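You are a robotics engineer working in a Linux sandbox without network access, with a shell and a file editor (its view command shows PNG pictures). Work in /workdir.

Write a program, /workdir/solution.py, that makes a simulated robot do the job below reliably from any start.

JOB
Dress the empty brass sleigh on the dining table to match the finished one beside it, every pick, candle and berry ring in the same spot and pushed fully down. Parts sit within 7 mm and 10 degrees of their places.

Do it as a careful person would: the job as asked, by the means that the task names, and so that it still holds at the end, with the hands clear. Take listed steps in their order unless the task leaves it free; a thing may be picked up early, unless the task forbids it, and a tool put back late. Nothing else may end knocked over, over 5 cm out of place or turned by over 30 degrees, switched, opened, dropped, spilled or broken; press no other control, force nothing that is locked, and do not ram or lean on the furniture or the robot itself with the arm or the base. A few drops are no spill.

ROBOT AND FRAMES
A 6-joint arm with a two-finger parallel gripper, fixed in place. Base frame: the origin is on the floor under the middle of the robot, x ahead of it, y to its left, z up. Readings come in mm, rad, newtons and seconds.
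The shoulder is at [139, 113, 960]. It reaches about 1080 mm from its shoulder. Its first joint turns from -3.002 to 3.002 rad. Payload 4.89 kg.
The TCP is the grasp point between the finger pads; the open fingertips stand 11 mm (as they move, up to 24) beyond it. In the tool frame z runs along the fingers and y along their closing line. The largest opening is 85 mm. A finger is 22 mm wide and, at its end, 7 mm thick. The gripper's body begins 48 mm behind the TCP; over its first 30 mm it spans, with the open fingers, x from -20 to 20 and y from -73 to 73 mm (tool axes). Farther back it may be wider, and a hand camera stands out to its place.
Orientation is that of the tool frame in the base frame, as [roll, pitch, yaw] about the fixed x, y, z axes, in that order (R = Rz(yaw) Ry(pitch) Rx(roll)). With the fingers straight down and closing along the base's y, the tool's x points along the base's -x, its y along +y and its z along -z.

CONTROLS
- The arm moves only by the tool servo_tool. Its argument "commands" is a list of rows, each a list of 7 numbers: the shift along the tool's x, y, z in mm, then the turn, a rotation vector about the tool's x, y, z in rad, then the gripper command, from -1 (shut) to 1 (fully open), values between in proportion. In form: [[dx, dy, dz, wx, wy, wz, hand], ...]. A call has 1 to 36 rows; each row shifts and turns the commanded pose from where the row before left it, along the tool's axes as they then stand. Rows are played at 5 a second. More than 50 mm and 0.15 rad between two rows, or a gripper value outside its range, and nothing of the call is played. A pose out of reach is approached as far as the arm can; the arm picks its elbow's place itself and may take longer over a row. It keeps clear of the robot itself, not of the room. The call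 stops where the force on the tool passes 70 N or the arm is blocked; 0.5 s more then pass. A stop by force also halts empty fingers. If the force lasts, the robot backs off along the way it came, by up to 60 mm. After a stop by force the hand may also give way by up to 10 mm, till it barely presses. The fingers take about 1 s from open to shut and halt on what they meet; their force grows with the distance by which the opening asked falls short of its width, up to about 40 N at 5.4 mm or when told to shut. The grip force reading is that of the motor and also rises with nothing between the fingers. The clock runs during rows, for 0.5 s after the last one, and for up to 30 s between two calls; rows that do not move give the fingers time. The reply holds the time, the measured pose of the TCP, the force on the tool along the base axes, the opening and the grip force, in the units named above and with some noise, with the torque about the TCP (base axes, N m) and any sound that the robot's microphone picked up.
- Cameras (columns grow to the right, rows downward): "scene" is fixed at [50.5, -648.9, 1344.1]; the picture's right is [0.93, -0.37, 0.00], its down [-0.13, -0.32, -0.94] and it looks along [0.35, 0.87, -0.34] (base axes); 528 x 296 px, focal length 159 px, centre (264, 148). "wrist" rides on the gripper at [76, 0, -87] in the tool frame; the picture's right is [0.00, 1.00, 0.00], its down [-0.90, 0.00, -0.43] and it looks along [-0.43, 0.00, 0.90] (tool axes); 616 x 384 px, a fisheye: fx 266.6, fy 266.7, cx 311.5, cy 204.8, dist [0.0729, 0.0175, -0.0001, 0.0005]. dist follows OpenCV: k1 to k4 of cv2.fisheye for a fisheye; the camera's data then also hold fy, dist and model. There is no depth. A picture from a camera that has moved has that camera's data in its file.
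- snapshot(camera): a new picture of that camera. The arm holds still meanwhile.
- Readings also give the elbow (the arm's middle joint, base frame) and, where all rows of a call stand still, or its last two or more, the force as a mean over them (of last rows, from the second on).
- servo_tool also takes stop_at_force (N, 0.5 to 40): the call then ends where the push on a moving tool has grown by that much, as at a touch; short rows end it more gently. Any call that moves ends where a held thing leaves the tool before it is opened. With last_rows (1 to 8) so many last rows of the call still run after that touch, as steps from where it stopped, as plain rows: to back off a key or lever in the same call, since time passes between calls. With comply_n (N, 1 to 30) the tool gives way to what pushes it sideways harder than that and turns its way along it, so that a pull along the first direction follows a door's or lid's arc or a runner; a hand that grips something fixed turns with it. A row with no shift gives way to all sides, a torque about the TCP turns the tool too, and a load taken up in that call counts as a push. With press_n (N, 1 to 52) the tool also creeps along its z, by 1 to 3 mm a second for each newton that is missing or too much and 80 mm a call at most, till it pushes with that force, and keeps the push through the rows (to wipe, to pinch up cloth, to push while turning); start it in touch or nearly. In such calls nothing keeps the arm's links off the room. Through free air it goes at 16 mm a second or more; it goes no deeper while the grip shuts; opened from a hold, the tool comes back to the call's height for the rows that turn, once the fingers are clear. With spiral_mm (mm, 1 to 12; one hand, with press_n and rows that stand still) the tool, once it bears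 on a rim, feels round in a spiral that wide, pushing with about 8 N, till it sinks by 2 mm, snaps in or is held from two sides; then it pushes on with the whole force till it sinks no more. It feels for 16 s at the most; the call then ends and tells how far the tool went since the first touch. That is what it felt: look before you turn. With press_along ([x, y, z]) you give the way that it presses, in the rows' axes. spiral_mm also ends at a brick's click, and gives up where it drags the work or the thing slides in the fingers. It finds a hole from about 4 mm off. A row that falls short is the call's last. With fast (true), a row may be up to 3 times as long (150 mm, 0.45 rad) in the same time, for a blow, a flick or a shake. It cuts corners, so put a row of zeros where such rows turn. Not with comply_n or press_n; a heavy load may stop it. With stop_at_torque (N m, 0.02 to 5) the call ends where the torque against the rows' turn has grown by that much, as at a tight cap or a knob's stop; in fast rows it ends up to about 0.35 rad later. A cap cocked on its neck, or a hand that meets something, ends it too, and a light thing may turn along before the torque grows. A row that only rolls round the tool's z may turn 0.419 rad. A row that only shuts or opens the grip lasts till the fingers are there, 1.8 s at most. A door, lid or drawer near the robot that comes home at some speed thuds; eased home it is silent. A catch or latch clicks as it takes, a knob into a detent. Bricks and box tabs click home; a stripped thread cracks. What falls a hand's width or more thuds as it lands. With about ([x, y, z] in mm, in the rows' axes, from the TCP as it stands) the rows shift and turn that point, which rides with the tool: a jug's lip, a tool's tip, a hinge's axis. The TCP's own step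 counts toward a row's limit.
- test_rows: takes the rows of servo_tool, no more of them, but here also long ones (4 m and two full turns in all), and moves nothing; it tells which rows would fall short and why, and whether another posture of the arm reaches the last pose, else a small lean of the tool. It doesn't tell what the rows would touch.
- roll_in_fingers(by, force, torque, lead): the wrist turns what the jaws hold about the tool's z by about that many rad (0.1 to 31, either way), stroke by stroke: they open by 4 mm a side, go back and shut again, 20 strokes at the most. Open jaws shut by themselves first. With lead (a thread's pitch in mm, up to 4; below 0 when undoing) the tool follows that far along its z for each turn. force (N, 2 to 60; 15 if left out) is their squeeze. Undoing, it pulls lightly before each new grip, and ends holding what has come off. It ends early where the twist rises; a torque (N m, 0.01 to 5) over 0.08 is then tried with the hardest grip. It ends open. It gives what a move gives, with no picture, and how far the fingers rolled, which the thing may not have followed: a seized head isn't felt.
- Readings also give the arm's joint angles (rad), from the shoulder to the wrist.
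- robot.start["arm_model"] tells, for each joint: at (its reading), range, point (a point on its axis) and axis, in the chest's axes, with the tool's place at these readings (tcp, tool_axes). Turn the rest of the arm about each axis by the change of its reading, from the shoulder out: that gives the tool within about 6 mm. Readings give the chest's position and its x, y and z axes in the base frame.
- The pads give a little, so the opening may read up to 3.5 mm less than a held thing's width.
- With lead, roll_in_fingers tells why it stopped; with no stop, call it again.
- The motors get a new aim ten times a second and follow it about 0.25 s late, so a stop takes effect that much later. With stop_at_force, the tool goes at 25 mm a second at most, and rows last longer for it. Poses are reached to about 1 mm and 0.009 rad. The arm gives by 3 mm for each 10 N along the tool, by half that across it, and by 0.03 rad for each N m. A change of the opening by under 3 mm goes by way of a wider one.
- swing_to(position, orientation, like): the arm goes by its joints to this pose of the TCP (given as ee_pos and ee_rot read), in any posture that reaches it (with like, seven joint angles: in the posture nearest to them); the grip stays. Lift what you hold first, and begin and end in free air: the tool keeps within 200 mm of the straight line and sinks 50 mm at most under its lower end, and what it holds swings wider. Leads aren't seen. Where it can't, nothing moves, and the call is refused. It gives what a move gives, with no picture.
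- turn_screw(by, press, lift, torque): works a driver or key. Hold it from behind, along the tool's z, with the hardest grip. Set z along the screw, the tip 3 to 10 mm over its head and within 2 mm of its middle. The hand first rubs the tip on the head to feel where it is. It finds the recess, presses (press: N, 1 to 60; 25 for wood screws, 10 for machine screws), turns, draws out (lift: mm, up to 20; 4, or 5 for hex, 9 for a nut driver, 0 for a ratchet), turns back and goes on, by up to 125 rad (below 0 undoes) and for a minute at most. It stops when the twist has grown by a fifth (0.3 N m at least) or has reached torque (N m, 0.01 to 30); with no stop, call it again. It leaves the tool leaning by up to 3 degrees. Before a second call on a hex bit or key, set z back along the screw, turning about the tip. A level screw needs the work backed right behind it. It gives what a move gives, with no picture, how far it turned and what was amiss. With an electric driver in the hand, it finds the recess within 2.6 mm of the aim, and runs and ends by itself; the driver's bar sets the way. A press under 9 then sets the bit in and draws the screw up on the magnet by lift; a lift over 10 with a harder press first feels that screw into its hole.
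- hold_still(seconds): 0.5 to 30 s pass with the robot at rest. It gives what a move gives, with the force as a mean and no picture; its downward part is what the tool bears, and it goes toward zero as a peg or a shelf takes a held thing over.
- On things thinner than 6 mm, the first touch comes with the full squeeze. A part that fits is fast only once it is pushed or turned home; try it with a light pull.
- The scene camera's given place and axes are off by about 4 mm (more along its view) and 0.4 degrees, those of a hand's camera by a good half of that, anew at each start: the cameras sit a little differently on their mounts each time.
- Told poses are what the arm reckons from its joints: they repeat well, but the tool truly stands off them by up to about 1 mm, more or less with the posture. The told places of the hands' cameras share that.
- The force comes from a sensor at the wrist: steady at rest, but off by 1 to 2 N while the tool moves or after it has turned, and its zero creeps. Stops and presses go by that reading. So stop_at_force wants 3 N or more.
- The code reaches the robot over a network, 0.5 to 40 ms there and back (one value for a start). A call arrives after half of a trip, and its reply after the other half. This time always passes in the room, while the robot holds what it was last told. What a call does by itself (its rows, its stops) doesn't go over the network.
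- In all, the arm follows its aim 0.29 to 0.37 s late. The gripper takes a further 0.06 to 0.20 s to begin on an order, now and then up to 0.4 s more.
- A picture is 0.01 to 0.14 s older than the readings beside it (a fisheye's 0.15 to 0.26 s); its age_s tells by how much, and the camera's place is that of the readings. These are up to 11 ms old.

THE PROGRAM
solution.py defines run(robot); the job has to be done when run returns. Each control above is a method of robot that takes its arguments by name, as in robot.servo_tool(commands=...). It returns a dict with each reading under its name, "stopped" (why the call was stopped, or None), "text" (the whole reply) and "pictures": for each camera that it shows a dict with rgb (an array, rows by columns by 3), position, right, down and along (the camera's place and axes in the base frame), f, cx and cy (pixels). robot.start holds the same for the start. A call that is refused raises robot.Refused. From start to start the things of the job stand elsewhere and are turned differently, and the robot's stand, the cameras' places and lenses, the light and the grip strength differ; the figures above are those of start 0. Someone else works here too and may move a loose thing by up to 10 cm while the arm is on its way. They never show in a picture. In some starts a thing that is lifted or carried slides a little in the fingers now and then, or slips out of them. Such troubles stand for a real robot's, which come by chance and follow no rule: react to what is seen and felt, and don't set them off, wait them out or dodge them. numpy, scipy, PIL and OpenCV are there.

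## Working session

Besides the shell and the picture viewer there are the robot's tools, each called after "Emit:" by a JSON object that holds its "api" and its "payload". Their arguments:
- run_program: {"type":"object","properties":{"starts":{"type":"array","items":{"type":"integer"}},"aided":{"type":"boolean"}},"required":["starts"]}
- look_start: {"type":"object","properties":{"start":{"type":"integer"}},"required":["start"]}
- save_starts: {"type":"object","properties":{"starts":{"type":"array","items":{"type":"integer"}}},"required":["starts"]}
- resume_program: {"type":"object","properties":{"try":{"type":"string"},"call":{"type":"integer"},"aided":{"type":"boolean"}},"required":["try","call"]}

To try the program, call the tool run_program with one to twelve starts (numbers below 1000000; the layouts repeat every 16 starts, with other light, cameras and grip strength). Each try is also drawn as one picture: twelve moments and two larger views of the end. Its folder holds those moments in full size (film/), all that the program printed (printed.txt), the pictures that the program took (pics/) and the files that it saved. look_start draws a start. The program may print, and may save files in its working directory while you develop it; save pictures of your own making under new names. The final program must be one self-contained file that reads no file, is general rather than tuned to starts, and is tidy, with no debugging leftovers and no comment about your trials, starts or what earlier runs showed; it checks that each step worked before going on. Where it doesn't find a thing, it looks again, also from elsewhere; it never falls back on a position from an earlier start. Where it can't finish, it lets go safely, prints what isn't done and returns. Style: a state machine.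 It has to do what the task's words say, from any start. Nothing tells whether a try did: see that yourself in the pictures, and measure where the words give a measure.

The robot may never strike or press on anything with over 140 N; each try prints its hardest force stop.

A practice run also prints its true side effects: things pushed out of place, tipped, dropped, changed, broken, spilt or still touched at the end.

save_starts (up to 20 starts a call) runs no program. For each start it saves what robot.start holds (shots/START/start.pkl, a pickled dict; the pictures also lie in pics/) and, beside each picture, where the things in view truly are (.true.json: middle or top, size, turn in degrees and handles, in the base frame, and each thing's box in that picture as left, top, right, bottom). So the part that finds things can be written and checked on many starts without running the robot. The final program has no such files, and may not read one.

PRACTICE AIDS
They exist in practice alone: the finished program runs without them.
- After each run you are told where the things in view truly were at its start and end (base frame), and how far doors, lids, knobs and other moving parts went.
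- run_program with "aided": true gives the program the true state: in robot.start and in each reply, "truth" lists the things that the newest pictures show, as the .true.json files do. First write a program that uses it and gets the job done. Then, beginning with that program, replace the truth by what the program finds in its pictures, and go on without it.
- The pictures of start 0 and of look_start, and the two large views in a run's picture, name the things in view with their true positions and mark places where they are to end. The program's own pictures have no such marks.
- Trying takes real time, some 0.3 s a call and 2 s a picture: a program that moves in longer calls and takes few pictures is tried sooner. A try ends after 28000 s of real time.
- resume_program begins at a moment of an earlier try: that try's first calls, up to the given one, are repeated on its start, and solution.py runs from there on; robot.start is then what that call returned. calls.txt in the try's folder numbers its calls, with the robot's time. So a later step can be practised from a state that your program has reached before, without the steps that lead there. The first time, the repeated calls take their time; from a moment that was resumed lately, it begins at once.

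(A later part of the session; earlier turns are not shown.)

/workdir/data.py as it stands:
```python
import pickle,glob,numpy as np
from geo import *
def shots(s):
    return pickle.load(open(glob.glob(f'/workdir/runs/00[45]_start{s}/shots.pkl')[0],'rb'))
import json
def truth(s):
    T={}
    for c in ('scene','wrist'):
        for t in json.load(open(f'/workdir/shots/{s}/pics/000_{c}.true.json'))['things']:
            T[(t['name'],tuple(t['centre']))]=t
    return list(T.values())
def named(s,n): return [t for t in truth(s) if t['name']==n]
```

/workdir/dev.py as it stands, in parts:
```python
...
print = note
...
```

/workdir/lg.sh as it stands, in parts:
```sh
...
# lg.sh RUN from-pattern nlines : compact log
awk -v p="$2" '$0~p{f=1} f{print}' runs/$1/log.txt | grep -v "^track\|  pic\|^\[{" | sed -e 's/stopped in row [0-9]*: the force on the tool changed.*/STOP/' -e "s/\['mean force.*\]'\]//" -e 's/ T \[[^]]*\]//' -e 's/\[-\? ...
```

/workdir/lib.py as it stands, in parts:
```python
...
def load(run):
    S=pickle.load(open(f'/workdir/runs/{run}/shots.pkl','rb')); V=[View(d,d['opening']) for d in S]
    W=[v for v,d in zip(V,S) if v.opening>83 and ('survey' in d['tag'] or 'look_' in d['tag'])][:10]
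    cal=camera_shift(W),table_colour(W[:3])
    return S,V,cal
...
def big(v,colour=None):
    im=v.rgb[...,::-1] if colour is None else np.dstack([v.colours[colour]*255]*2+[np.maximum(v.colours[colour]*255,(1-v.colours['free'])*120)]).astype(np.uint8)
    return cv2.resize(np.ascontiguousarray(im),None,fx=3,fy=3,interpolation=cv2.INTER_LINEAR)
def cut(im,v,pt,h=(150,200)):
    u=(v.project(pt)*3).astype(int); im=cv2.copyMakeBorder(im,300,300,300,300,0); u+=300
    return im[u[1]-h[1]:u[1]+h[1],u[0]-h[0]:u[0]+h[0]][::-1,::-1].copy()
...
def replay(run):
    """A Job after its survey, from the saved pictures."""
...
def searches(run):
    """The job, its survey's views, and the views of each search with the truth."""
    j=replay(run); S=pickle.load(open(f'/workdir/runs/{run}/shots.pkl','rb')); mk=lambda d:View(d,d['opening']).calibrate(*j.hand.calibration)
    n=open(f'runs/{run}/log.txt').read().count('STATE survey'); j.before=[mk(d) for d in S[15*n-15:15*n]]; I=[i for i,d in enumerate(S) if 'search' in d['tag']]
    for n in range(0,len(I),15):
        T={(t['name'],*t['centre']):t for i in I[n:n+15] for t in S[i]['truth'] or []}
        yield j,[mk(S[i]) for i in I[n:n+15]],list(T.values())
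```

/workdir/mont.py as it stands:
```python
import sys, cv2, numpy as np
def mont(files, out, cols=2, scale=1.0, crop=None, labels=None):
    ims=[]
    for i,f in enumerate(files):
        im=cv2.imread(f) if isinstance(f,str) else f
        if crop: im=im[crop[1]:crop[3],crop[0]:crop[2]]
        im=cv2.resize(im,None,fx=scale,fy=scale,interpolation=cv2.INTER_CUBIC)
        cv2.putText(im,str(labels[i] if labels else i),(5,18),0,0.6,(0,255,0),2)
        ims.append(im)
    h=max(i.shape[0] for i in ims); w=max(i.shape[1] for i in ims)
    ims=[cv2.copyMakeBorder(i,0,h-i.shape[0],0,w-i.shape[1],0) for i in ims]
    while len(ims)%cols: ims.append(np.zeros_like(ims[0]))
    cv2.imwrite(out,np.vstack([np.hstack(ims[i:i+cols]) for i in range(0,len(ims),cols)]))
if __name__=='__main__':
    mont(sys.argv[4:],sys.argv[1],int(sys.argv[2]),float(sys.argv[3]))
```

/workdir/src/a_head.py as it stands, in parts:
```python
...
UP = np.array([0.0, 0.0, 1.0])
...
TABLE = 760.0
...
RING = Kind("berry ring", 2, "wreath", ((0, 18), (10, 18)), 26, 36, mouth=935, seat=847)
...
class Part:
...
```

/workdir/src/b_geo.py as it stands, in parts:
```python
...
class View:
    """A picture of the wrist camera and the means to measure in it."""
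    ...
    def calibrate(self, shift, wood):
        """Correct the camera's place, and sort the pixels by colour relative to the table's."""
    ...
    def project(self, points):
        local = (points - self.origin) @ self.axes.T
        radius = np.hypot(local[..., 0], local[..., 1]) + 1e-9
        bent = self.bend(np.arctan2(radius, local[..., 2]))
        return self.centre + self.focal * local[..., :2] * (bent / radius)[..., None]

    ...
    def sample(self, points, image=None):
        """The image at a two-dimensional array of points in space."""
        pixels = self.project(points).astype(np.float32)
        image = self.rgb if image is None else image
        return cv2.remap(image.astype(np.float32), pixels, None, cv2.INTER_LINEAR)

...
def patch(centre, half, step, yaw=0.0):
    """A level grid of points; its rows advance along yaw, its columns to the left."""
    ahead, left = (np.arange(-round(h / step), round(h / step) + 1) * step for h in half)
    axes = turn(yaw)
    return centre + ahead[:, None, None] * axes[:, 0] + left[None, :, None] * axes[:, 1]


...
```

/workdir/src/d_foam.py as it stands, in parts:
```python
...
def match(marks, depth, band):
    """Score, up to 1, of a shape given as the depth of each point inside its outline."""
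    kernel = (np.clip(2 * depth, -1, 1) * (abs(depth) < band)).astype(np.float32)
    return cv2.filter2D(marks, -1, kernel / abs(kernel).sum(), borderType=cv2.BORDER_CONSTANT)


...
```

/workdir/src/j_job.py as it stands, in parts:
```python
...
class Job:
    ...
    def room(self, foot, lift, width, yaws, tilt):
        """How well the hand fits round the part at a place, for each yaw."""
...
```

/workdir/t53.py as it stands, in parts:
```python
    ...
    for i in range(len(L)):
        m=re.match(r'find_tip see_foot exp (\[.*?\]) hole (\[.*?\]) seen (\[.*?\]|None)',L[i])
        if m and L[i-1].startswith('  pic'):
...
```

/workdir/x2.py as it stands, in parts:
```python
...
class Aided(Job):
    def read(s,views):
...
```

Emit:
{"api": "run_program", "payload": {"starts": [108,109,110,111,112,113,114,115]}}

```text
start 108: the program ran to its end; ended at 688 s after 450 calls; force stops 0; side effects: none; picture: runs/024_start108/film.png
truly, at the start (base frame, mm): brass sleigh middle [838.0, -239.0, 822.0], turned -85.0 degrees; poinsettia pick middle [692.0, 129.0, 797.0], turned -89.0 degrees; poinsettia pick middle [694.0, 49.0, 797.0], turned -89.0 degrees; berry spike middle [767.0, 165.0, 835.0], turned -89.0 degrees; berry spike middle [770.0, 16.0, 835.0], turned -89.0 degrees; snowy fir pick middle [843.0, 167.0, 842.0], turned -89.0 degrees; short taper middle [768.0, 91.0, 819.0], turned -89.0 degrees; short taper middle [843.0, 93.0, 819.0], turned -89.0 degrees; snowy fir pick middle [846.0, 17.0, 842.0], turned -89.0 degrees; candle cup middle [720.0, -83.0, 790.0], turned -90.0 degrees; candle cup middle [720.0, -150.0, 790.0], turned -90.0 degrees; cone pick middle [720.0, -217.0, 804.0], turned -90.0 degrees; ball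 pick middle [720.0, -284.0, 800.0], turned -90.0 degrees; ball pick middle [720.0, -351.0, 800.0], turned -90.0 degrees; reindeer pick middle [720.0, -419.0, 813.0], turned -90.0 degrees; berry ring middle [756.0, -496.0, 765.0], turned -100.0 degrees
truly, at the end (base frame, mm): brass sleigh middle [838.0, -239.0, 822.0], turned -85.0 degrees; poinsettia pick middle [799.0, -119.0, 830.0], turned -85.0 degrees; poinsettia pick middle [812.0, -262.0, 830.0], turned -85.0 degrees; berry spike middle [864.0, -211.0, 868.0], turned -126.0 degrees; berry spike middle [870.0, -258.0, 868.0], turned -112.0 degrees; snowy fir pick middle [857.0, -114.0, 875.0], turned -69.0 degrees; short taper middle [872.0, -305.0, 881.0], turned -106.0 degrees; short taper middle [859.0, -161.0, 881.0], turned -98.0 degrees; snowy fir pick middle [877.0, -355.0, 875.0], turned -157.0 degrees; candle cup middle [859.0, -161.0, 822.0], turned -96.0 degrees; candle cup middle [873.0, -305.0, 822.0], turned -83.0 degrees; cone pick middle [808.0, -214.0, 836.0], turned -85.0 degrees; ball pick middle [803.0, -167.0, 832.0], turned -27.0 degrees; ball pick middle [817.0, -310.0, 832.0], turned -140.0 degrees; reindeer pick middle [821.0, -359.0, 846.0], turned -85.0 degrees; berry ring middle [858.0, -161.0, 852.0], turned -115.0 degrees
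done [] prob prob prob prob misses 5 t 688.0

start 109: the program ran to its end; ended at 813 s after 532 calls; force stops 0; side effects: none; picture: runs/024_start109/film.png
truly, at the start (base frame, mm): brass sleigh middle [830.0, -240.0, 822.0], turned 95.0 degrees; poinsettia pick middle [668.0, 147.0, 797.0], turned -85.0 degrees; poinsettia pick middle [675.0, 68.0, 797.0], turned -85.0 degrees; berry spike middle [741.0, 188.0, 835.0], turned -85.0 degrees; berry spike middle [753.0, 39.0, 835.0], turned -85.0 degrees; snowy fir pick middle [816.0, 194.0, 842.0], turned -85.0 degrees; short taper middle [746.0, 114.0, 819.0], turned -85.0 degrees; short taper middle [821.0, 120.0, 819.0], turned -85.0 degrees; snowy fir pick middle [829.0, 44.0, 842.0], turned -85.0 degrees; candle cup middle [673.0, -42.0, 790.0], turned -85.0 degrees; candle cup middle [679.0, -109.0, 790.0], turned -85.0 degrees; cone pick middle [684.0, -175.0, 804.0], turned -85.0 degrees; ball pick middle [690.0, -242.0, 800.0], turned -85.0 degrees; ball pick middle [695.0, -309.0, 800.0], turned -85.0 degrees; reindeer pick middle [701.0, -377.0, 813.0], turned -85.0 degrees; berry ring middle [670.0, -445.0, 765.0], turned -90.0 degrees
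truly, at the end (base frame, mm): brass sleigh middle [830.0, -240.0, 822.0], turned 95.0 degrees; poinsettia pick middle [870.0, -359.0, 830.0], turned 92.0 degrees; poinsettia pick middle [856.0, -216.0, 830.0], turned 96.0 degrees; berry spike middle [805.0, -271.0, 868.0], turned -115.0 degrees; berry spike middle [802.0, -223.0, 868.0], turned -104.0 degrees; snowy fir pick middle [814.0, -367.0, 875.0], turned -163.0 degrees; short taper middle [795.0, -174.0, 881.0], turned -108.0 degrees; short taper middle [809.0, -317.0, 881.0], turned -100.0 degrees; snowy fir pick middle [792.0, -126.0, 875.0], turned -54.0 degrees; candle cup middle [809.0, -317.0, 822.0], turned -109.0 degrees; candle cup middle [796.0, -174.0, 822.0], turned -88.0 degrees; cone pick middle [860.0, -264.0, 836.0], turned -91.0 degrees; ball pick middle [865.0, -311.0, 832.0], turned -128.0 degrees; ball pick middle [851.0, -168.0, 832.0], turned -112.0 degrees; reindeer pick middle [847.0, -119.0, 846.0], turned 96.0 degrees; berry ring middle [808.0, -318.0, 852.0], turned -69.0 degrees
done [] sear misses 1 t 812.6

start 110: the program ran to its end; ended at 696 s after 448 calls; force stops 0; side effects: none; picture: runs/024_start110/film.png
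truly, at the start (base frame, mm): brass sleigh middle [784.0, -303.0, 822.0], turned -88.0 degrees; poinsettia pick middle [646.0, 54.0, 797.0], turned -87.0 degrees; poinsettia pick middle [649.0, -26.0, 797.0], turned -87.0 degrees; berry spike middle [720.0, 92.0, 835.0], turned -87.0 degrees; berry spike middle [726.0, -58.0, 835.0], turned -87.0 degrees; snowy fir pick middle [795.0, 95.0, 842.0], turned -87.0 degrees; short taper middle [722.0, 18.0, 819.0], turned -87.0 degrees; short taper middle [797.0, 21.0, 819.0], turned -87.0 degrees; snowy fir pick middle [802.0, -55.0, 842.0], turned -87.0 degrees; candle cup middle [655.0, -162.0, 790.0], turned -89.0 degrees; candle cup middle [656.0, -229.0, 790.0], turned -89.0 degrees; cone pick middle [658.0, -296.0, 804.0], turned -89.0 degrees; ball pick middle [659.0, -363.0, 800.0], turned -89.0 degrees; ball pick middle [660.0, -430.0, 800.0], turned -89.0 degrees; reindeer pick middle [661.0, -499.0, 813.0], turned -89.0 degrees; berry ring middle [614.0, -580.0, 765.0], turned -179.0 degrees
truly, at the end (base frame, mm): brass sleigh middle [784.0, -302.0, 822.0], turned -88.0 degrees; poinsettia pick middle [752.0, -180.0, 830.0], turned -88.0 degrees; poinsettia pick middle [757.0, -324.0, 830.0], turned -88.0 degrees; berry spike middle [812.0, -276.0, 868.0], turned -127.0 degrees; berry spike middle [812.0, -322.0, 868.0], turned -112.0 degrees; snowy fir pick middle [810.0, -179.0, 875.0], turned -71.0 degrees; short taper middle [814.0, -370.0, 881.0], turned -113.0 degrees; short taper middle [809.0, -226.0, 881.0], turned -99.0 degrees; snowy fir pick middle [815.0, -421.0, 875.0], turned -158.0 degrees; candle cup middle [809.0, -227.0, 822.0], turned -96.0 degrees; candle cup middle [814.0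, -371.0, 822.0], turned -90.0 degrees; cone pick middle [755.0, -277.0, 836.0], turned -85.0 degrees; ball pick middle [753.0, -228.0, 832.0], turned -26.0 degrees; ball pick middle [758.0, -372.0, 832.0], turned -140.0 degrees; reindeer pick middle [759.0, -422.0, 846.0], turned -88.0 degrees; berry ring middle [614.0, -580.0, 765.0], turned -179.0 degrees
done [('berry ring', 7), ('berry ring', 10)] sear retr: ring retr: ring retr: ring retr: ring retr: ring retr: ring retr: ring retr: ring retr: ring retr: ring retr: ring retr: ring retr: ring retr: ring retr: ring sear retr: ring retr: ring retr: ring retr: ring retr: ring retr: ring retr: ring retr: ring misses 0 t 695.9

start 111: the program ran to its end; ended at 1299 s after 897 calls; force stops 0; side effects: none; picture: runs/024_start111/film.png
truly, at the start (base frame, mm): brass sleigh middle [830.0, -253.0, 822.0], turned -88.0 degrees; poinsettia pick middle [707.0, 94.0, 797.0], turned -89.0 degrees; poinsettia pick middle [708.0, 14.0, 797.0], turned -89.0 degrees; berry spike middle [782.0, 129.0, 835.0], turned -89.0 degrees; berry spike middle [783.0, -21.0, 835.0], turned -89.0 degrees; snowy fir pick middle [857.0, 130.0, 842.0], turned -89.0 degrees; short taper middle [782.0, 55.0, 819.0], turned -89.0 degrees; short taper middle [857.0, 56.0, 819.0], turned -89.0 degrees; snowy fir pick middle [859.0, -20.0, 842.0], turned -89.0 degrees; candle cup middle [641.0, 6.0, 790.0], turned -90.0 degrees; candle cup middle [641.0, -61.0, 790.0], turned -90.0 degrees; cone pick middle [641.0, -128.0, 804.0], turned -90.0 degrees; ball pick middle [641.0, -195.0, 800.0], turned -90.0 degrees; ball pick middle [642.0, -262.0, 800.0], turned -90.0 degrees; reindeer pick middle [642.0, -331.0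, 813.0], turned -90.0 degrees; berry ring middle [674.0, -475.0, 765.0], turned -78.0 degrees
truly, at the end (base frame, mm): brass sleigh middle [830.0, -253.0, 822.0], turned -88.0 degrees; poinsettia pick middle [798.0, -130.0, 830.0], turned -88.0 degrees; poinsettia pick middle [802.0, -274.0, 830.0], turned -89.0 degrees; berry spike middle [857.0, -226.0, 868.0], turned -135.0 degrees; berry spike middle [860.0, -271.0, 868.0], turned -112.0 degrees; snowy fir pick middle [856.0, -131.0, 874.0], turned -71.0 degrees; short taper middle [859.0, -321.0, 881.0], turned -107.0 degrees; short taper middle [855.0, -177.0, 881.0], turned -101.0 degrees; snowy fir pick middle [861.0, -369.0, 874.0], turned -176.0 degrees; candle cup middle [855.0, -177.0, 822.0], turned -113.0 degrees; candle cup middle [860.0, -321.0, 822.0], turned -137.0 degrees; cone pick middle [801.0, -226.0, 836.0], turned -91.0 degrees; ball pick middle [800.0, -179.0, 832.0], turned -41.0 degrees; ball pick middle [803.0, -323.0, 832.0], turned -113.0 degrees; reindeer pick middle [804.0, -372.0, 845.0], turned -107.0 degrees; berry ring middle [853.0, -177.0, 852.0], turned -41.0 degrees
done [] prob prob prob prob prob prob prob prob prob prob prob prob prob stra prob lay_ sear retr: ball stra stra sear retr: ball lay_ sear retr: ball prob stra misses 37 t 1298.8

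start 112: the program ran to its end; ended at 632 s after 410 calls; force stops 0; side effects: none; picture: runs/024_start112/film.png
truly, at the start (base frame, mm): brass sleigh middle [942.0, -311.0, 822.0], turned -90.0 degrees; poinsettia pick middle [746.0, 76.0, 797.0], turned -82.0 degrees; poinsettia pick middle [757.0, -4.0, 797.0], turned -82.0 degrees; berry spike middle [817.0, 120.0, 835.0], turned -82.0 degrees; berry spike middle [836.0, -29.0, 835.0], turned -82.0 degrees; snowy fir pick middle [891.0, 129.0, 842.0], turned -82.0 degrees; short taper middle [826.0, 46.0, 819.0], turned -82.0 degrees; short taper middle [900.0, 56.0, 819.0], turned -82.0 degrees; snowy fir pick middle [911.0, -19.0, 842.0], turned -82.0 degrees; candle cup middle [795.0, -110.0, 790.0], turned -98.0 degrees; candle cup middle [785.0, -176.0, 790.0], turned -98.0 degrees; cone pick middle [775.0, -242.0, 804.0], turned -98.0 degrees; ball pick middle [765.0, -309.0, 800.0], turned -98.0 degrees; ball pick middle [755.0, -375.0, 800.0], turned -98.0 degrees; reindeer pick middle [745.0, -443.0, 813.0], turned -98.0 degrees; berry ring middle [780.0, -516.0, 765.0], turned 164.0 degrees
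truly, at the end (base frame, mm): brass sleigh middle [942.0, -311.0, 822.0], turned -90.0 degrees; poinsettia pick middle [913.0, -188.0, 830.0], turned -90.0 degrees; poinsettia pick middle [914.0, -333.0, 830.0], turned -90.0 degrees; berry spike middle [971.0, -286.0, 868.0], turned -129.0 degrees; berry spike middle [971.0, -333.0, 868.0], turned -115.0 degrees; snowy fir pick middle [971.0, -190.0, 875.0], turned -72.0 degrees; short taper middle [969.0, -380.0, 881.0], turned -111.0 degrees; short taper middle [969.0, -236.0, 881.0], turned -101.0 degrees; snowy fir pick middle [970.0, -430.0, 875.0], turned -160.0 degrees; candle cup middle [969.0, -236.0, 822.0], turned -115.0 degrees; cone pick middle [913.0, -285.0, 836.0], turned -100.0 degrees; ball pick middle [913.0, -237.0, 832.0], turned -38.0 degrees; ball pick middle [914.0, -380.0, 832.0], turned -159.0 degrees; reindeer pick middle [914.0, -429.0, 845.0], turned -90.0 degrees; berry ring middle [968.0, -236.0, 852.0], turned 138.0 degrees; pick rail middle [770.0, -277.0, 772.0], turned -98.0 degrees
done []  misses 0 t 632.0

start 113: the program ran to its end; ended at 625 s after 409 calls; force stops 0; side effects: none; picture: runs/024_start113/film.png
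truly, at the start (base frame, mm): brass sleigh middle [783.0, -339.0, 822.0], turned -91.0 degrees; poinsettia pick middle [650.0, 67.0, 797.0], turned -90.0 degrees; poinsettia pick middle [651.0, -13.0, 797.0], turned -90.0 degrees; berry spike middle [726.0, 102.0, 835.0], turned -90.0 degrees; berry spike middle [727.0, -48.0, 835.0], turned -90.0 degrees; snowy fir pick middle [801.0, 102.0, 842.0], turned -90.0 degrees; short taper middle [726.0, 28.0, 819.0], turned -90.0 degrees; short taper middle [801.0, 28.0, 819.0], turned -90.0 degrees; snowy fir pick middle [802.0, -48.0, 842.0], turned -90.0 degrees; candle cup middle [671.0, -211.0, 790.0], turned -95.0 degrees; candle cup middle [666.0, -277.0, 790.0], turned -95.0 degrees; cone pick middle [660.0, -344.0, 804.0], turned -95.0 degrees; ball pick middle [654.0, -411.0, 800.0], turned -95.0 degrees; ball pick middle [648.0, -478.0, 800.0], turned -95.0 degrees; reindeer pick middle [642.0, -546.0, 813.0], turned -95.0 degrees; berry ring middle [621.0, -630.0, 765.0], turned 79.0 degrees
truly, at the end (base frame, mm): brass sleigh middle [783.0, -339.0, 822.0], turned -91.0 degrees; poinsettia pick middle [758.0, -215.0, 830.0], turned -92.0 degrees; poinsettia pick middle [755.0, -359.0, 830.0], turned -92.0 degrees; berry spike middle [814.0, -314.0, 868.0], turned -136.0 degrees; berry spike middle [811.0, -361.0, 868.0], turned -138.0 degrees; snowy fir pick middle [816.0, -217.0, 875.0], turned -79.0 degrees; short taper middle [810.0, -409.0, 881.0], turned -149.0 degrees; short taper middle [812.0, -264.0, 881.0], turned -102.0 degrees; snowy fir pick middle [808.0, -459.0, 875.0], turned -165.0 degrees; candle cup middle [813.0, -264.0, 822.0], turned -103.0 degrees; candle cup middle [810.0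, -409.0, 822.0], turned -93.0 degrees; cone pick middle [756.0, -311.0, 836.0], turned -92.0 degrees; ball pick middle [757.0, -263.0, 832.0], turned -34.0 degrees; ball pick middle [754.0, -407.0, 832.0], turned -148.0 degrees; reindeer pick middle [753.0, -456.0, 845.0], turned -91.0 degrees; berry ring middle [809.0, -409.0, 852.0], turned 97.0 degrees
done []  misses 1 t 625.0

start 114: the program ran to its end; ended at 635 s after 406 calls; force stops 0; side effects: none; picture: runs/024_start114/film.png
truly, at the start (base frame, mm): brass sleigh middle [916.0, -199.0, 822.0], turned -82.0 degrees; poinsettia pick middle [764.0, 161.0, 797.0], turned -77.0 degrees; poinsettia pick middle [782.0, 83.0, 797.0], turned -77.0 degrees; berry spike middle [830.0, 212.0, 835.0], turned -77.0 degrees; berry spike middle [863.0, 66.0, 835.0], turned -77.0 degrees; snowy fir pick middle [903.0, 229.0, 842.0], turned -77.0 degrees; short taper middle [846.0, 139.0, 819.0], turned -77.0 degrees; short taper middle [919.0, 156.0, 819.0], turned -77.0 degrees; snowy fir pick middle [937.0, 83.0, 842.0], turned -77.0 degrees; candle cup middle [789.0, -19.0, 790.0], turned -95.0 degrees; candle cup middle [783.0, -85.0, 790.0], turned -95.0 degrees; cone pick middle [777.0, -152.0, 804.0], turned -95.0 degrees; ball pick middle [772.0, -219.0, 800.0], turned -95.0 degrees; ball pick middle [766.0, -285.0, 800.0], turned -95.0 degrees; reindeer pick middle [760.0, -354.0, 813.0], turned -95.0 degrees; berry ring middle [795.0, -433.0, 765.0], turned -174.0 degrees
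truly, at the end (base frame, mm): brass sleigh middle [916.0, -199.0, 822.0], turned -82.0 degrees; poinsettia pick middle [871.0, -81.0, 830.0], turned -82.0 degrees; poinsettia pick middle [891.0, -224.0, 830.0], turned -82.0 degrees; berry spike middle [941.0, -170.0, 868.0], turned -111.0 degrees; berry spike middle [948.0, -217.0, 868.0], turned -98.0 degrees; snowy fir pick middle [928.0, -74.0, 875.0], turned -56.0 degrees; short taper middle [953.0, -264.0, 881.0], turned -105.0 degrees; short taper middle [933.0, -122.0, 881.0], turned -90.0 degrees; snowy fir pick middle [959.0, -313.0, 875.0], turned -143.0 degrees; candle cup middle [933.0, -121.0, 822.0], turned -102.0 degrees; candle cup middle [953.0, -264.0, 822.0], turned -129.0 degrees; cone pick middle [884.0, -177.0, 836.0], turned -90.0 degrees; ball pick middle [878.0, -129.0, 832.0], turned -32.0 degrees; ball pick middle [897.0, -271.0, 832.0], turned -146.0 degrees; reindeer pick middle [903.0, -320.0, 846.0], turned -82.0 degrees; berry ring middle [932.0, -122.0, 852.0], turned 178.0 degrees
done []  misses 0 t 634.7

start 115: the program ran to its end; ended at 673 s after 420 calls; force stops 0; side effects: none; picture: runs/024_start115/film.png
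truly, at the start (base frame, mm): brass sleigh middle [886.0, -292.0, 822.0], turned -85.0 degrees; poinsettia pick middle [731.0, 110.0, 797.0], turned -96.0 degrees; berry spike middle [810.0, 136.0, 835.0], turned -96.0 degrees; berry spike middle [794.0, -13.0, 835.0], turned -96.0 degrees; snowy fir pick middle [884.0, 128.0, 842.0], turned -96.0 degrees; short taper middle [801.0, 62.0, 819.0], turned -96.0 degrees; short taper middle [876.0, 54.0, 819.0], turned -96.0 degrees; snowy fir pick middle [869.0, -21.0, 842.0], turned -96.0 degrees; candle cup middle [734.0, -92.0, 790.0], turned -91.0 degrees; candle cup middle [733.0, -159.0, 790.0], turned -91.0 degrees; cone pick middle [732.0, -226.0, 804.0], turned -91.0 degrees; ball pick middle [730.0, -293.0, 800.0], turned -91.0 degrees; ball pick middle [729.0, -360.0, 800.0], turned -91.0 degrees; reindeer pick middle [728.0, -429.0, 813.0], turned -91.0 degrees; berry ring middle [756.0, -593.0, 765.0], turned 17.0 degrees; berry ring middle [684.0, -493.0, 765.0], turned 123.0 degrees
truly, at the end (base frame, mm): brass sleigh middle [886.0, -293.0, 822.0], turned -85.0 degrees; poinsettia pick middle [847.0, -173.0, 830.0], turned -84.0 degrees; poinsettia pick middle [860.0, -316.0, 830.0], turned -84.0 degrees; berry spike middle [913.0, -265.0, 868.0], turned -134.0 degrees; berry spike middle [918.0, -312.0, 868.0], turned -123.0 degrees; snowy fir pick middle [905.0, -168.0, 875.0], turned -77.0 degrees; short taper middle [920.0, -358.0, 881.0], turned -132.0 degrees; short taper middle [907.0, -214.0, 881.0], turned -101.0 degrees; snowy fir pick middle [924.0, -408.0, 874.0], turned -167.0 degrees; candle cup middle [907.0, -215.0, 822.0], turned -102.0 degrees; candle cup middle [920.0,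 -358.0, 822.0], turned -90.0 degrees; cone pick middle [856.0, -268.0, 836.0], turned -91.0 degrees; ball pick middle [851.0, -221.0, 832.0], turned -32.0 degrees; ball pick middle [865.0, -364.0, 832.0], turned -146.0 degrees; reindeer pick middle [869.0, -413.0, 845.0], turned -85.0 degrees; berry ring middle [918.0, -358.0, 852.0], turned 63.0 degrees
done [] prob misses 2 t 672.5
```

```bash
cd /workdir && grep -v "^  " runs/024_start110/log.txt | grep -n -i "ring\|Trouble\|grasps\|resting\|search" | cut -c1-230 | head -24; python3 - <<'E'
from lib import *
j=replay('024_start110'); print(j.racks[1][0], j.sleigh, j.model, [p.foot for p in j.parts if p.kind is RING]); c=np.array(j.card); print(len(c), c[:,:2].min(0), c[:,:2].max(0))
S=pickle.load(open('runs/024_start110/shots.pkl','rb'))
I=[2,11,13]+[i for i,d in enumerate(S) if 'search' in d['tag']][2:15:9][:2]+[[i for i,d in enumerate(S) if 'search' in d['tag']][13]]
mont([S[i]['rgb'][::-1,::-1,::-1].copy() for i in I],'v/a.png',3,0.75)
E
```

```text
6:find_rings add_rings [[615.06, -578.85, 760.0], [680.56, -693.35, 760.0]]
51:STATE locate berry ring 7 tries 0
52:sight_part locate berry ring 0.7 [681.06, -696.35, 760.0] off 3.04
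53:STATE grasp berry ring 7 tries 0
54:sight_part take berry ring 0.0 [673.06, -689.35, 760.0] off 10.63
55:STATE search berry ring 7 tries 0
56:find_rings add_rings [[614.7, -579.03, 760.0], [706.7, -745.03, 760.0]]
57:STATE locate berry ring 7 tries 0
58:STATE retrieve berry ring 7 tries 0
59:grasps retrieve 0 []
60:Trouble: there is no room to take the berry ring.
61:STATE locate berry ring 7 tries 0
62:STATE retrieve berry ring 7 tries 0
63:grasps retrieve 0 []
64:Trouble: there is no room to take the berry ring.
65:STATE locate berry ring 7 tries 0
66:STATE retrieve berry ring 7 tries 0
67:grasps retrieve 0 []
68:Trouble: there is no room to take the berry ring.
69:STATE locate berry ring 7 tries 0
70:STATE retrieve berry ring 7 tries 0
71:grasps retrieve 0 []
72:Trouble: there is no room to take the berry ring.
73:STATE locate berry ring 7 tries 0
Frame(origin=array([ 659.34, -328.7 ,  765.3 ]), yaw=np.float64(1.3347267605778692)) Frame(origin=array([ 784.56, -298.35,  823.  ]), yaw=np.float64(1.8442699400364155)) Frame(origin=array([ 847., -756.,    0.]), yaw=np.float64(-1.0)) [array([ 615.06, -578.85,  760.  ]), array([ 680.56, -693.35,  760.  ])]
36 [ 647. -866.] [ 697. -756.]
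```

View /workdir/v/a.png

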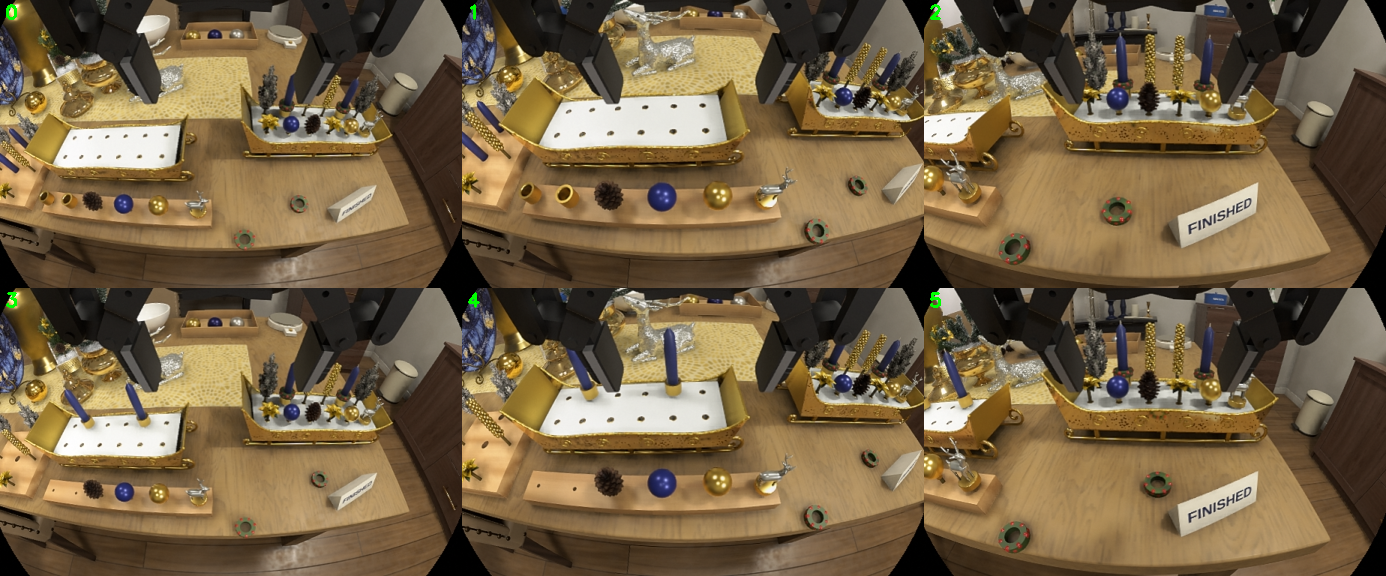

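```bash
cd /workdir && cat > t56.py <<'E'
from lib import *
j,V,T=next(searches('024_start110'))
P=patch(np.array([720,-760,TABLE]),(130,150),0.5)
ims=[]
for z in (0,20):
  for v in (V[2],V[12],V[13],V[14]):
    im=v.sample(P+z*UP)[::-1,::-1,::-1].astype(np.uint8).copy()
    for b in j.card: cv2.circle(im,(int(300-(b[1]+760)*2),int(260-(b[0]-720)*2)),2,(0,0,255),-1)
    ims.append(im)
mont(ims,'v/a.png',4,0.6)
ring=Part(RING,np.array([706.7,-745,760]))
j.part=ring; j.hole=7
yaws=np.arange(-120,61,10.)
for tilt in (30,45):
    print(tilt,np.round(j.room(ring.foot,24,52,yaws,tilt),0))
j.card=[]
for tilt in (30,45):
    print(tilt,np.round(j.room(ring.foot,24,52,yaws,tilt),0))
print(yaws)
E
python3 t56.py
```

```text
30 [-inf -inf -inf -14. -13. -13. -14. -15. -13. -12. -14. -11. -inf -inf -inf -inf -inf -inf -inf]
45 [-inf -inf -12. -14. -14. -14. -14. -14. -15. -13. -14. -13. -12. -12. -inf -inf -inf -inf -inf]
30 [-inf -inf -inf   6.   6.   6.   6.   6.   6.   6.   6.   6. -inf -inf -inf -inf -inf -inf -inf]
45 [-inf -inf   5.   6.   6.   6.   6.   6.   6.   6.   6.   6.   6.   6. -inf -inf -inf -inf -inf]
[-120. -110. -100.  -90.  -80.  -70.  -60.  -50.  -40.  -30.  -20.  -10.    0.   10.   20.   30.   40.   50.   60.]
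```

View /workdir/v/a.png

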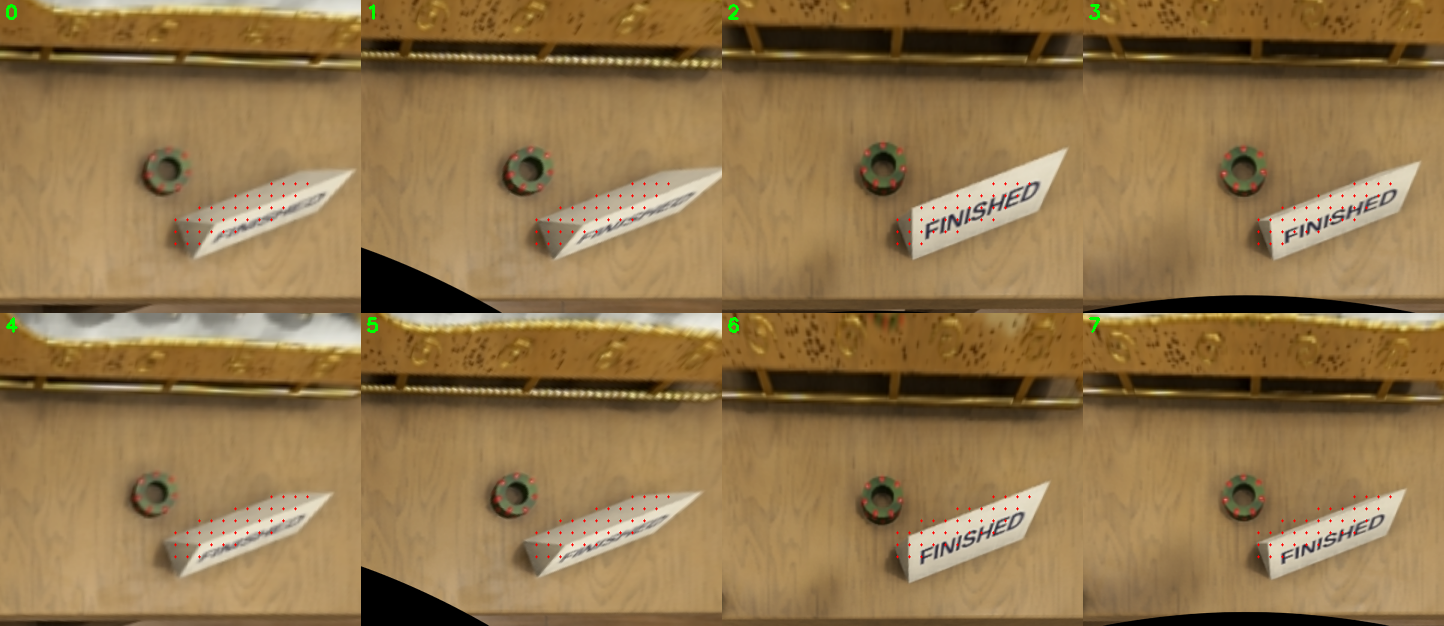

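```bash
cd /workdir && awk '/STATE locate reindeer/{f=1} /STATE locate cone/{exit} f' runs/024_start111/log.txt | grep -v "^  pic\|feel_foot\|STATE align" | sed -e 's/stopped in row.*/STOP/' -e 's/ T \[[^]]*\]//' -e "s/\['mean force.*//" -e 's/find_tip see_foot//' | cut -c1-165 | head -70; grep "STATE release" runs/024_start111/log.txt | cut -c1-120
```

```text
STATE locate reindeer 0 tries 0
  # 264 travel<locate t 413.4 [856.1, -129.4, 989.6] [-3.136, 0.522, -2.41] F [0.5, 0.8, -0.9] w 45.1 0.1  
  # 265 travel<locate t 415.9 [642.7, -330.8, 989.6] [3.14, 0.527, -3.131] F [0.9, 0.7, -1.1] w 45.1 0.0  
  # 266 travel<locate t 420.7 [642.5, -330.0, 894.7] [3.136, 0.52, -3.138] F [0.1, -0.2, 0.4] w 45.1 0.0  
  # 267 grip<locate t 422.4 [642.5, -330.0, 894.7] [3.136, 0.52, -3.138] F [0.0, -0.4, 0.0] w 51.1 0.1  
sight_part locate reindeer 0.78 [642.0, -330.5, 765.3] off 0.5
STATE grasp reindeer 0 tries 0
  # 269 take<grasp t 423.3 [641.9, -331.0, 894.7] [3.136, 0.52, -3.138] F [-0.3, -1.0, 0.4] w 51.1 0.1  
  # 270 take<grasp t 426.6 [641.6, -330.6, 836.9] [3.136, 0.52, -3.138] F [0.1, 0.3, 0.0] w 51.1 0.1  
sight_part take reindeer 0.78 [644.5, -330.5, 765.3] off 2.5
  # 272 grip<close t 428.3 [641.5, -330.4, 837.0] [3.135, 0.52, -3.138] F [-0.1, 1.4, 0.6] w 34.6 22.1  
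  # 273 grasp<g t 429.9 [641.7, -330.7, 868.7] [3.137, 0.52, -3.138] F [0.8, 0.4, -1.2] w 34.6 22.7  
STATE carry reindeer 0 tries 0 tilt 30 lean [-0.5, 0.0, 0.0] held [35.63, -0.41, 62.22]
  # 274 travel<carry t 431.0 [642.0, -330.7, 921.1] [3.136, 0.518, -3.138] F [-0.4, 0.6, -0.7] w 34.6 22.7  
  # 275 travel<carry t 432.7 [803.3, -369.4, 921.4] [-3.136, 0.52, -3.123] F [-0.3, 0.4, -0.4] w 34.6 22.3  
  # 276 travel<carry t 433.9 [803.4, -371.2, 918.9] [-3.142, 0.532, -3.117] F [0.4, 0.1, -0.6] w 34.6 22.7  
  # 278 align<g t 435.8 [803.8, -370.4, 905.2] [-3.142, 0.532, -3.117] F [-0.3, 0.0, -0.2] w 34.6 22.6  
 exp [804.72, -370.43, 833.46] hole [804.65, -371.3, 823.0] seen [805.4, -370.19, 833.46]
STATE insert reindeer 0 tries 0 tilt 30 lean [-0.5, 0.0, 0.0] held [35.04, -0.19, 62.57]
  # 280 set_down<insert t 437.5 [802.4, -371.4, 894.4] [-3.142, 0.532, -3.117] F [-0.3, 0.1, 0.9] w 34.6 22.9  
  # 281 set_down<insert t 439.8 [803.2, -371.3, 869.1] [-3.142, 0.536, -3.117] F [1.6, -0.5, 0.4] w 34.6 22.4 STOP
STATE release reindeer 0 tries 0 tilt 30 lean [-0.5, 0.0, 0.0] held [35.04, -0.19, 62.57]
  # 282 release<g t 441.3 [802.8, -371.4, 869.1] [3.142, 0.541, -3.117] F [3.7, 0.8, 4.9] w 34.6 23.6  
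  # 283 grip<let_go t 443.1 [802.9, -371.4, 869.2] [3.14, 0.541, -3.117] F [0.2, 0.0, -0.5] w 40.9 0.1  
  # 284 let_go<release t 444.8 [803.0, -371.4, 896.6] [3.136, 0.534, -3.119] F [0.3, -0.3, -1.0] w 40.9 0.0  
STATE verify reindeer 0 tries 0
sight_part verify reindeer 0.8 [807.16, -371.47, 798.0] off 2.5
STATE release candle cup 7 tries 0 tilt 30 lean [-0.5, 0.0, 0.0] held [27.67, -0.97, 46.5]
STATE release candle cup 10 tries 0 tilt 30 lean [-0.5, 0.0, 0.0] held [27.57, -0.49, 47.25]
STATE release taper 7 tries 0 tilt 30 lean [-0.5, 0.0, 0.0] held [43.0, -1.6, 73.34]
STATE release taper 10 tries 0 tilt 30 lean [-0.5, 0.0, 0.0] held [45.02, -1.48, 72.19]
STATE release berry ring 7 tries 0 tilt 30 lean [-0.5, 0.0, 0.0] held [12.18, -0.99, 22.87]
STATE release berry ring 10 tries 0 tilt 30 lean [-0.5, 0.0, 0.0] held [13.12, -0.42, 22.68]
STATE release berry spike 8 tries 0 tilt 30 lean [-0.5, 0.0, 0.0] held [62.92, -1.03, 119.68]
STATE release berry spike 9 tries 0 tilt 30 lean [-0.5, 0.0, 0.0] held [64.55, 0.85, 119.22]
STATE release fir 6 tries 0 tilt 30 lean [-0.5, 0.0, 0.0] held [59.23, 0.63, 100.45]
STATE release fir 11 tries 0 tilt 30 lean [-0.5, 0.0, 0.0] held [58.46, 1.31, 99.86]
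STATE release reindeer 0 tries 0 tilt 30 lean [-0.5, 0.0, 0.0] held [35.04, -0.19, 62.57]
STATE release cone 3 tries 0 tilt 30 lean [-0.5, 0.0, 0.0] held [29.92, -0.42, 53.05]
STATE release blue ball 4 tries 0 tilt 30 lean [-0.5, 0.0, 0.0] held [29.55, 0.9, 48.88]
STATE release gold ball 1 tries 1 tilt 25.88 lean [-0.5, 0.0, 0.0] held [24.61, -1.3, 65.78]
STATE release gold ball 1 tries 3 tilt 35 lean [0.34, 0.0, 0.0] held [24.49, -0.94, 55.59]
STATE release poinsettia 2 tries 0 tilt 30 lean [0.34, 0.0, 0.0] held [33.64, -0.96, 58.99]
STATE release poinsettia 5 tries 0 tilt 30 lean [0.34, 0.0, 0.0] held [33.77, -0.47, 59.13]
```

```bash
cd /workdir && awk '/STATE locate gold ball/{f=1} /STATE lay_down/{exit} f' runs/024_start111/log.txt | grep "find_tip\|stopped in\|STATE probe\|STATE carry\|grip<close\|sight_part" | sed -e 's/stopped in row.*/STOP/' -e 's/ T \[[^]]*\]//' -e "s/\['mean force.*//" -e 's/find_tip see_foot//' | cut -c1-140 | head -36; cat > t57.py <<'E'
from lib import *
import re,sys
run,pat=sys.argv[1:3]; step=int(sys.argv[3]) if len(sys.argv)>3 else 1
j=replay(run); S=pickle.load(open(f'runs/{run}/shots.pkl','rb'))
L=open(f'runs/{run}/log.txt').read().split('\n'); i0=[i for i,l in enumerate(L) if l.startswith(pat)][0]
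ims=[]
for i in range(i0,len(L)):
    m=re.match(r'find_tip see_foot exp (\[.*?\]) hole (\[.*?\]) seen (\[.*?\]|None)',L[i])
    if m:
        n=int(L[i-1].split()[1]); v=View(S[n],S[n]['opening']).calibrate(*j.hand.calibration); hole=np.array(eval(m[2])); im=big(v)
        for p,c in ((hole,(0,0,255)),(eval(m[3]),(0,255,0))):
            if p is not None: cv2.circle(im,tuple(int(x) for x in v.project(np.array(p))*3+1),2,c,-1)
        ims.append(cut(im,v,hole,(160,260)))
mont(ims[::step][:8],'v/a.png',4,1.0)
E
python3 t57.py 024_start111 "STATE carry gold ball" 5
```

```text
sight_part locate gold ball 0.77 [643.5, -262.2, 765.3] off 2.06
sight_part take gold ball 0.54 [639.0, -262.7, 765.3] off 4.53
  # 338 grip<close t 523.1 [643.0, -262.8, 823.1] [3.14, 0.524, -3.016] F [0.2, 0.7, 0.2] w 35.7 22.4  
STATE carry gold ball 1 tries 0 tilt 30 lean [-0.5, 0.0, 0.0] held [28.92, -0.08, 50.04]
 exp [802.26, -323.16, 832.46] hole [802.56, -323.28, 823.0] seen [804.03, -326.08, 832.46]
 exp [802.02, -322.77, 832.55] hole [802.81, -323.53, 823.0] seen [802.02, -322.77, 832.55]
  # 349 set_down<insert t 537.8 [801.7, -319.9, 873.1] [-3.136, 0.524, 2.129] F [0.2, -0.3, 0.4] w 35.3 22.7 STOP
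STATE probe gold ball 1 tries 1
  # 353 set_down<probe t 542.8 [796.5, -312.1, 873.2] [-3.136, 0.524, 2.129] F [0.0, 0.9, 1.0] w 35.3 22.5 STOP
 exp [802.82, -323.19, 831.26] hole [802.56, -323.15, 823.0] seen [800.57, -319.47, 831.26]
 exp [802.08, -323.5, 832.39] hole [802.56, -323.4, 823.0] seen [800.68, -321.17, 832.39]
 exp [802.07, -322.95, 832.26] hole [802.56, -323.53, 823.0] seen [802.07, -322.95, 832.26]
  # 361 set_down<insert t 550.6 [804.7, -325.6, 877.7] [-3.134, 0.531, 2.129] F [-0.1, -0.1, 0.0] w 35.3 22.5 STOP
 exp [802.04, -323.22, 832.39] hole [802.56, -323.4, 823.0] seen [804.34, -327.41, 832.39]
 exp [802.98, -323.29, 832.39] hole [802.81, -323.4, 823.0] seen [802.86, -323.1, 832.39]
  # 368 set_down<insert t 557.9 [800.7, -321.2, 873.1] [3.14, 0.525, 2.126] F [-0.4, 0.3, 1.3] w 35.3 23.0 STOP
STATE probe gold ball 1 tries 3
  # 372 set_down<probe t 562.3 [797.2, -313.3, 873.1] [3.14, 0.525, 2.126] F [0.4, -0.9, 1.7] w 35.3 22.7 STOP
 exp [802.17, -322.88, 830.75] hole [802.55, -323.28, 823.0] seen [800.93, -320.4, 830.75]
 exp [802.2, -323.32, 832.36] hole [802.8, -323.53, 823.0] seen [801.02, -321.39, 832.36]
 exp [803.18, -323.52, 831.96] hole [802.55, -323.15, 823.0] seen [802.87, -323.45, 831.96]
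  # 380 set_down<insert t 570.2 [804.6, -327.6, 878.8] [3.14, 0.531, 2.126] F [0.5, -0.3, 0.6] w 35.3 23.1 STOP
 exp [802.22, -323.08, 833.1] hole [802.8, -323.4, 823.0] seen [805.8, -328.57, 833.1]
 exp [802.45, -323.77, 832.37] hole [802.55, -323.4, 823.0] seen [802.22, -323.38, 832.37]
  # 387 set_down<insert t 577.8 [802.6, -321.0, 873.0] [-3.139, 0.524, 2.129] F [0.0, -0.2, 0.3] w 35.3 22.8 STOP
STATE probe gold ball 1 tries 5
  # 391 set_down<probe t 582.4 [797.9, -313.4, 873.1] [-3.139, 0.524, 2.129] F [0.1, -0.4, 0.7] w 35.3 22.8 STOP
 exp [802.25, -322.97, 832.04] hole [802.77, -323.27, 823.0] seen [800.01, -319.29, 832.04]
 exp [802.01, -323.0, 832.24] hole [802.8, -323.4, 823.0] seen [801.07, -321.45, 832.24]
 exp [803.17, -323.25, 832.04] hole [802.55, -323.4, 823.0] seen [803.05, -323.05, 832.04]
  # 399 set_down<insert t 590.0 [804.4, -327.5, 878.8] [-3.139, 0.524, 2.129] F [-1.0, 0.1, 1.0] w 35.3 22.1 STOP
 exp [802.55, -323.15, 832.66] hole [802.55, -323.4, 823.0] seen [805.85, -328.58, 832.66]
 exp [802.23, -323.69, 832.06] hole [802.8, -323.4, 823.0] seen [802.11, -323.49, 832.06]
  # 406 set_down<insert t 597.7 [801.4, -320.6, 873.2] [-3.139, 0.524, 2.129] F [-0.4, -0.4, 0.8] w 35.3 22.8 STOP
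STATE probe gold ball 1 tries 7
  # 410 set_down<probe t 602.2 [795.9, -312.5, 873.1] [-3.139, 0.524, 2.129] F [-0.2, 0.6, 0.6] w 35.3 22.8 STOP
```

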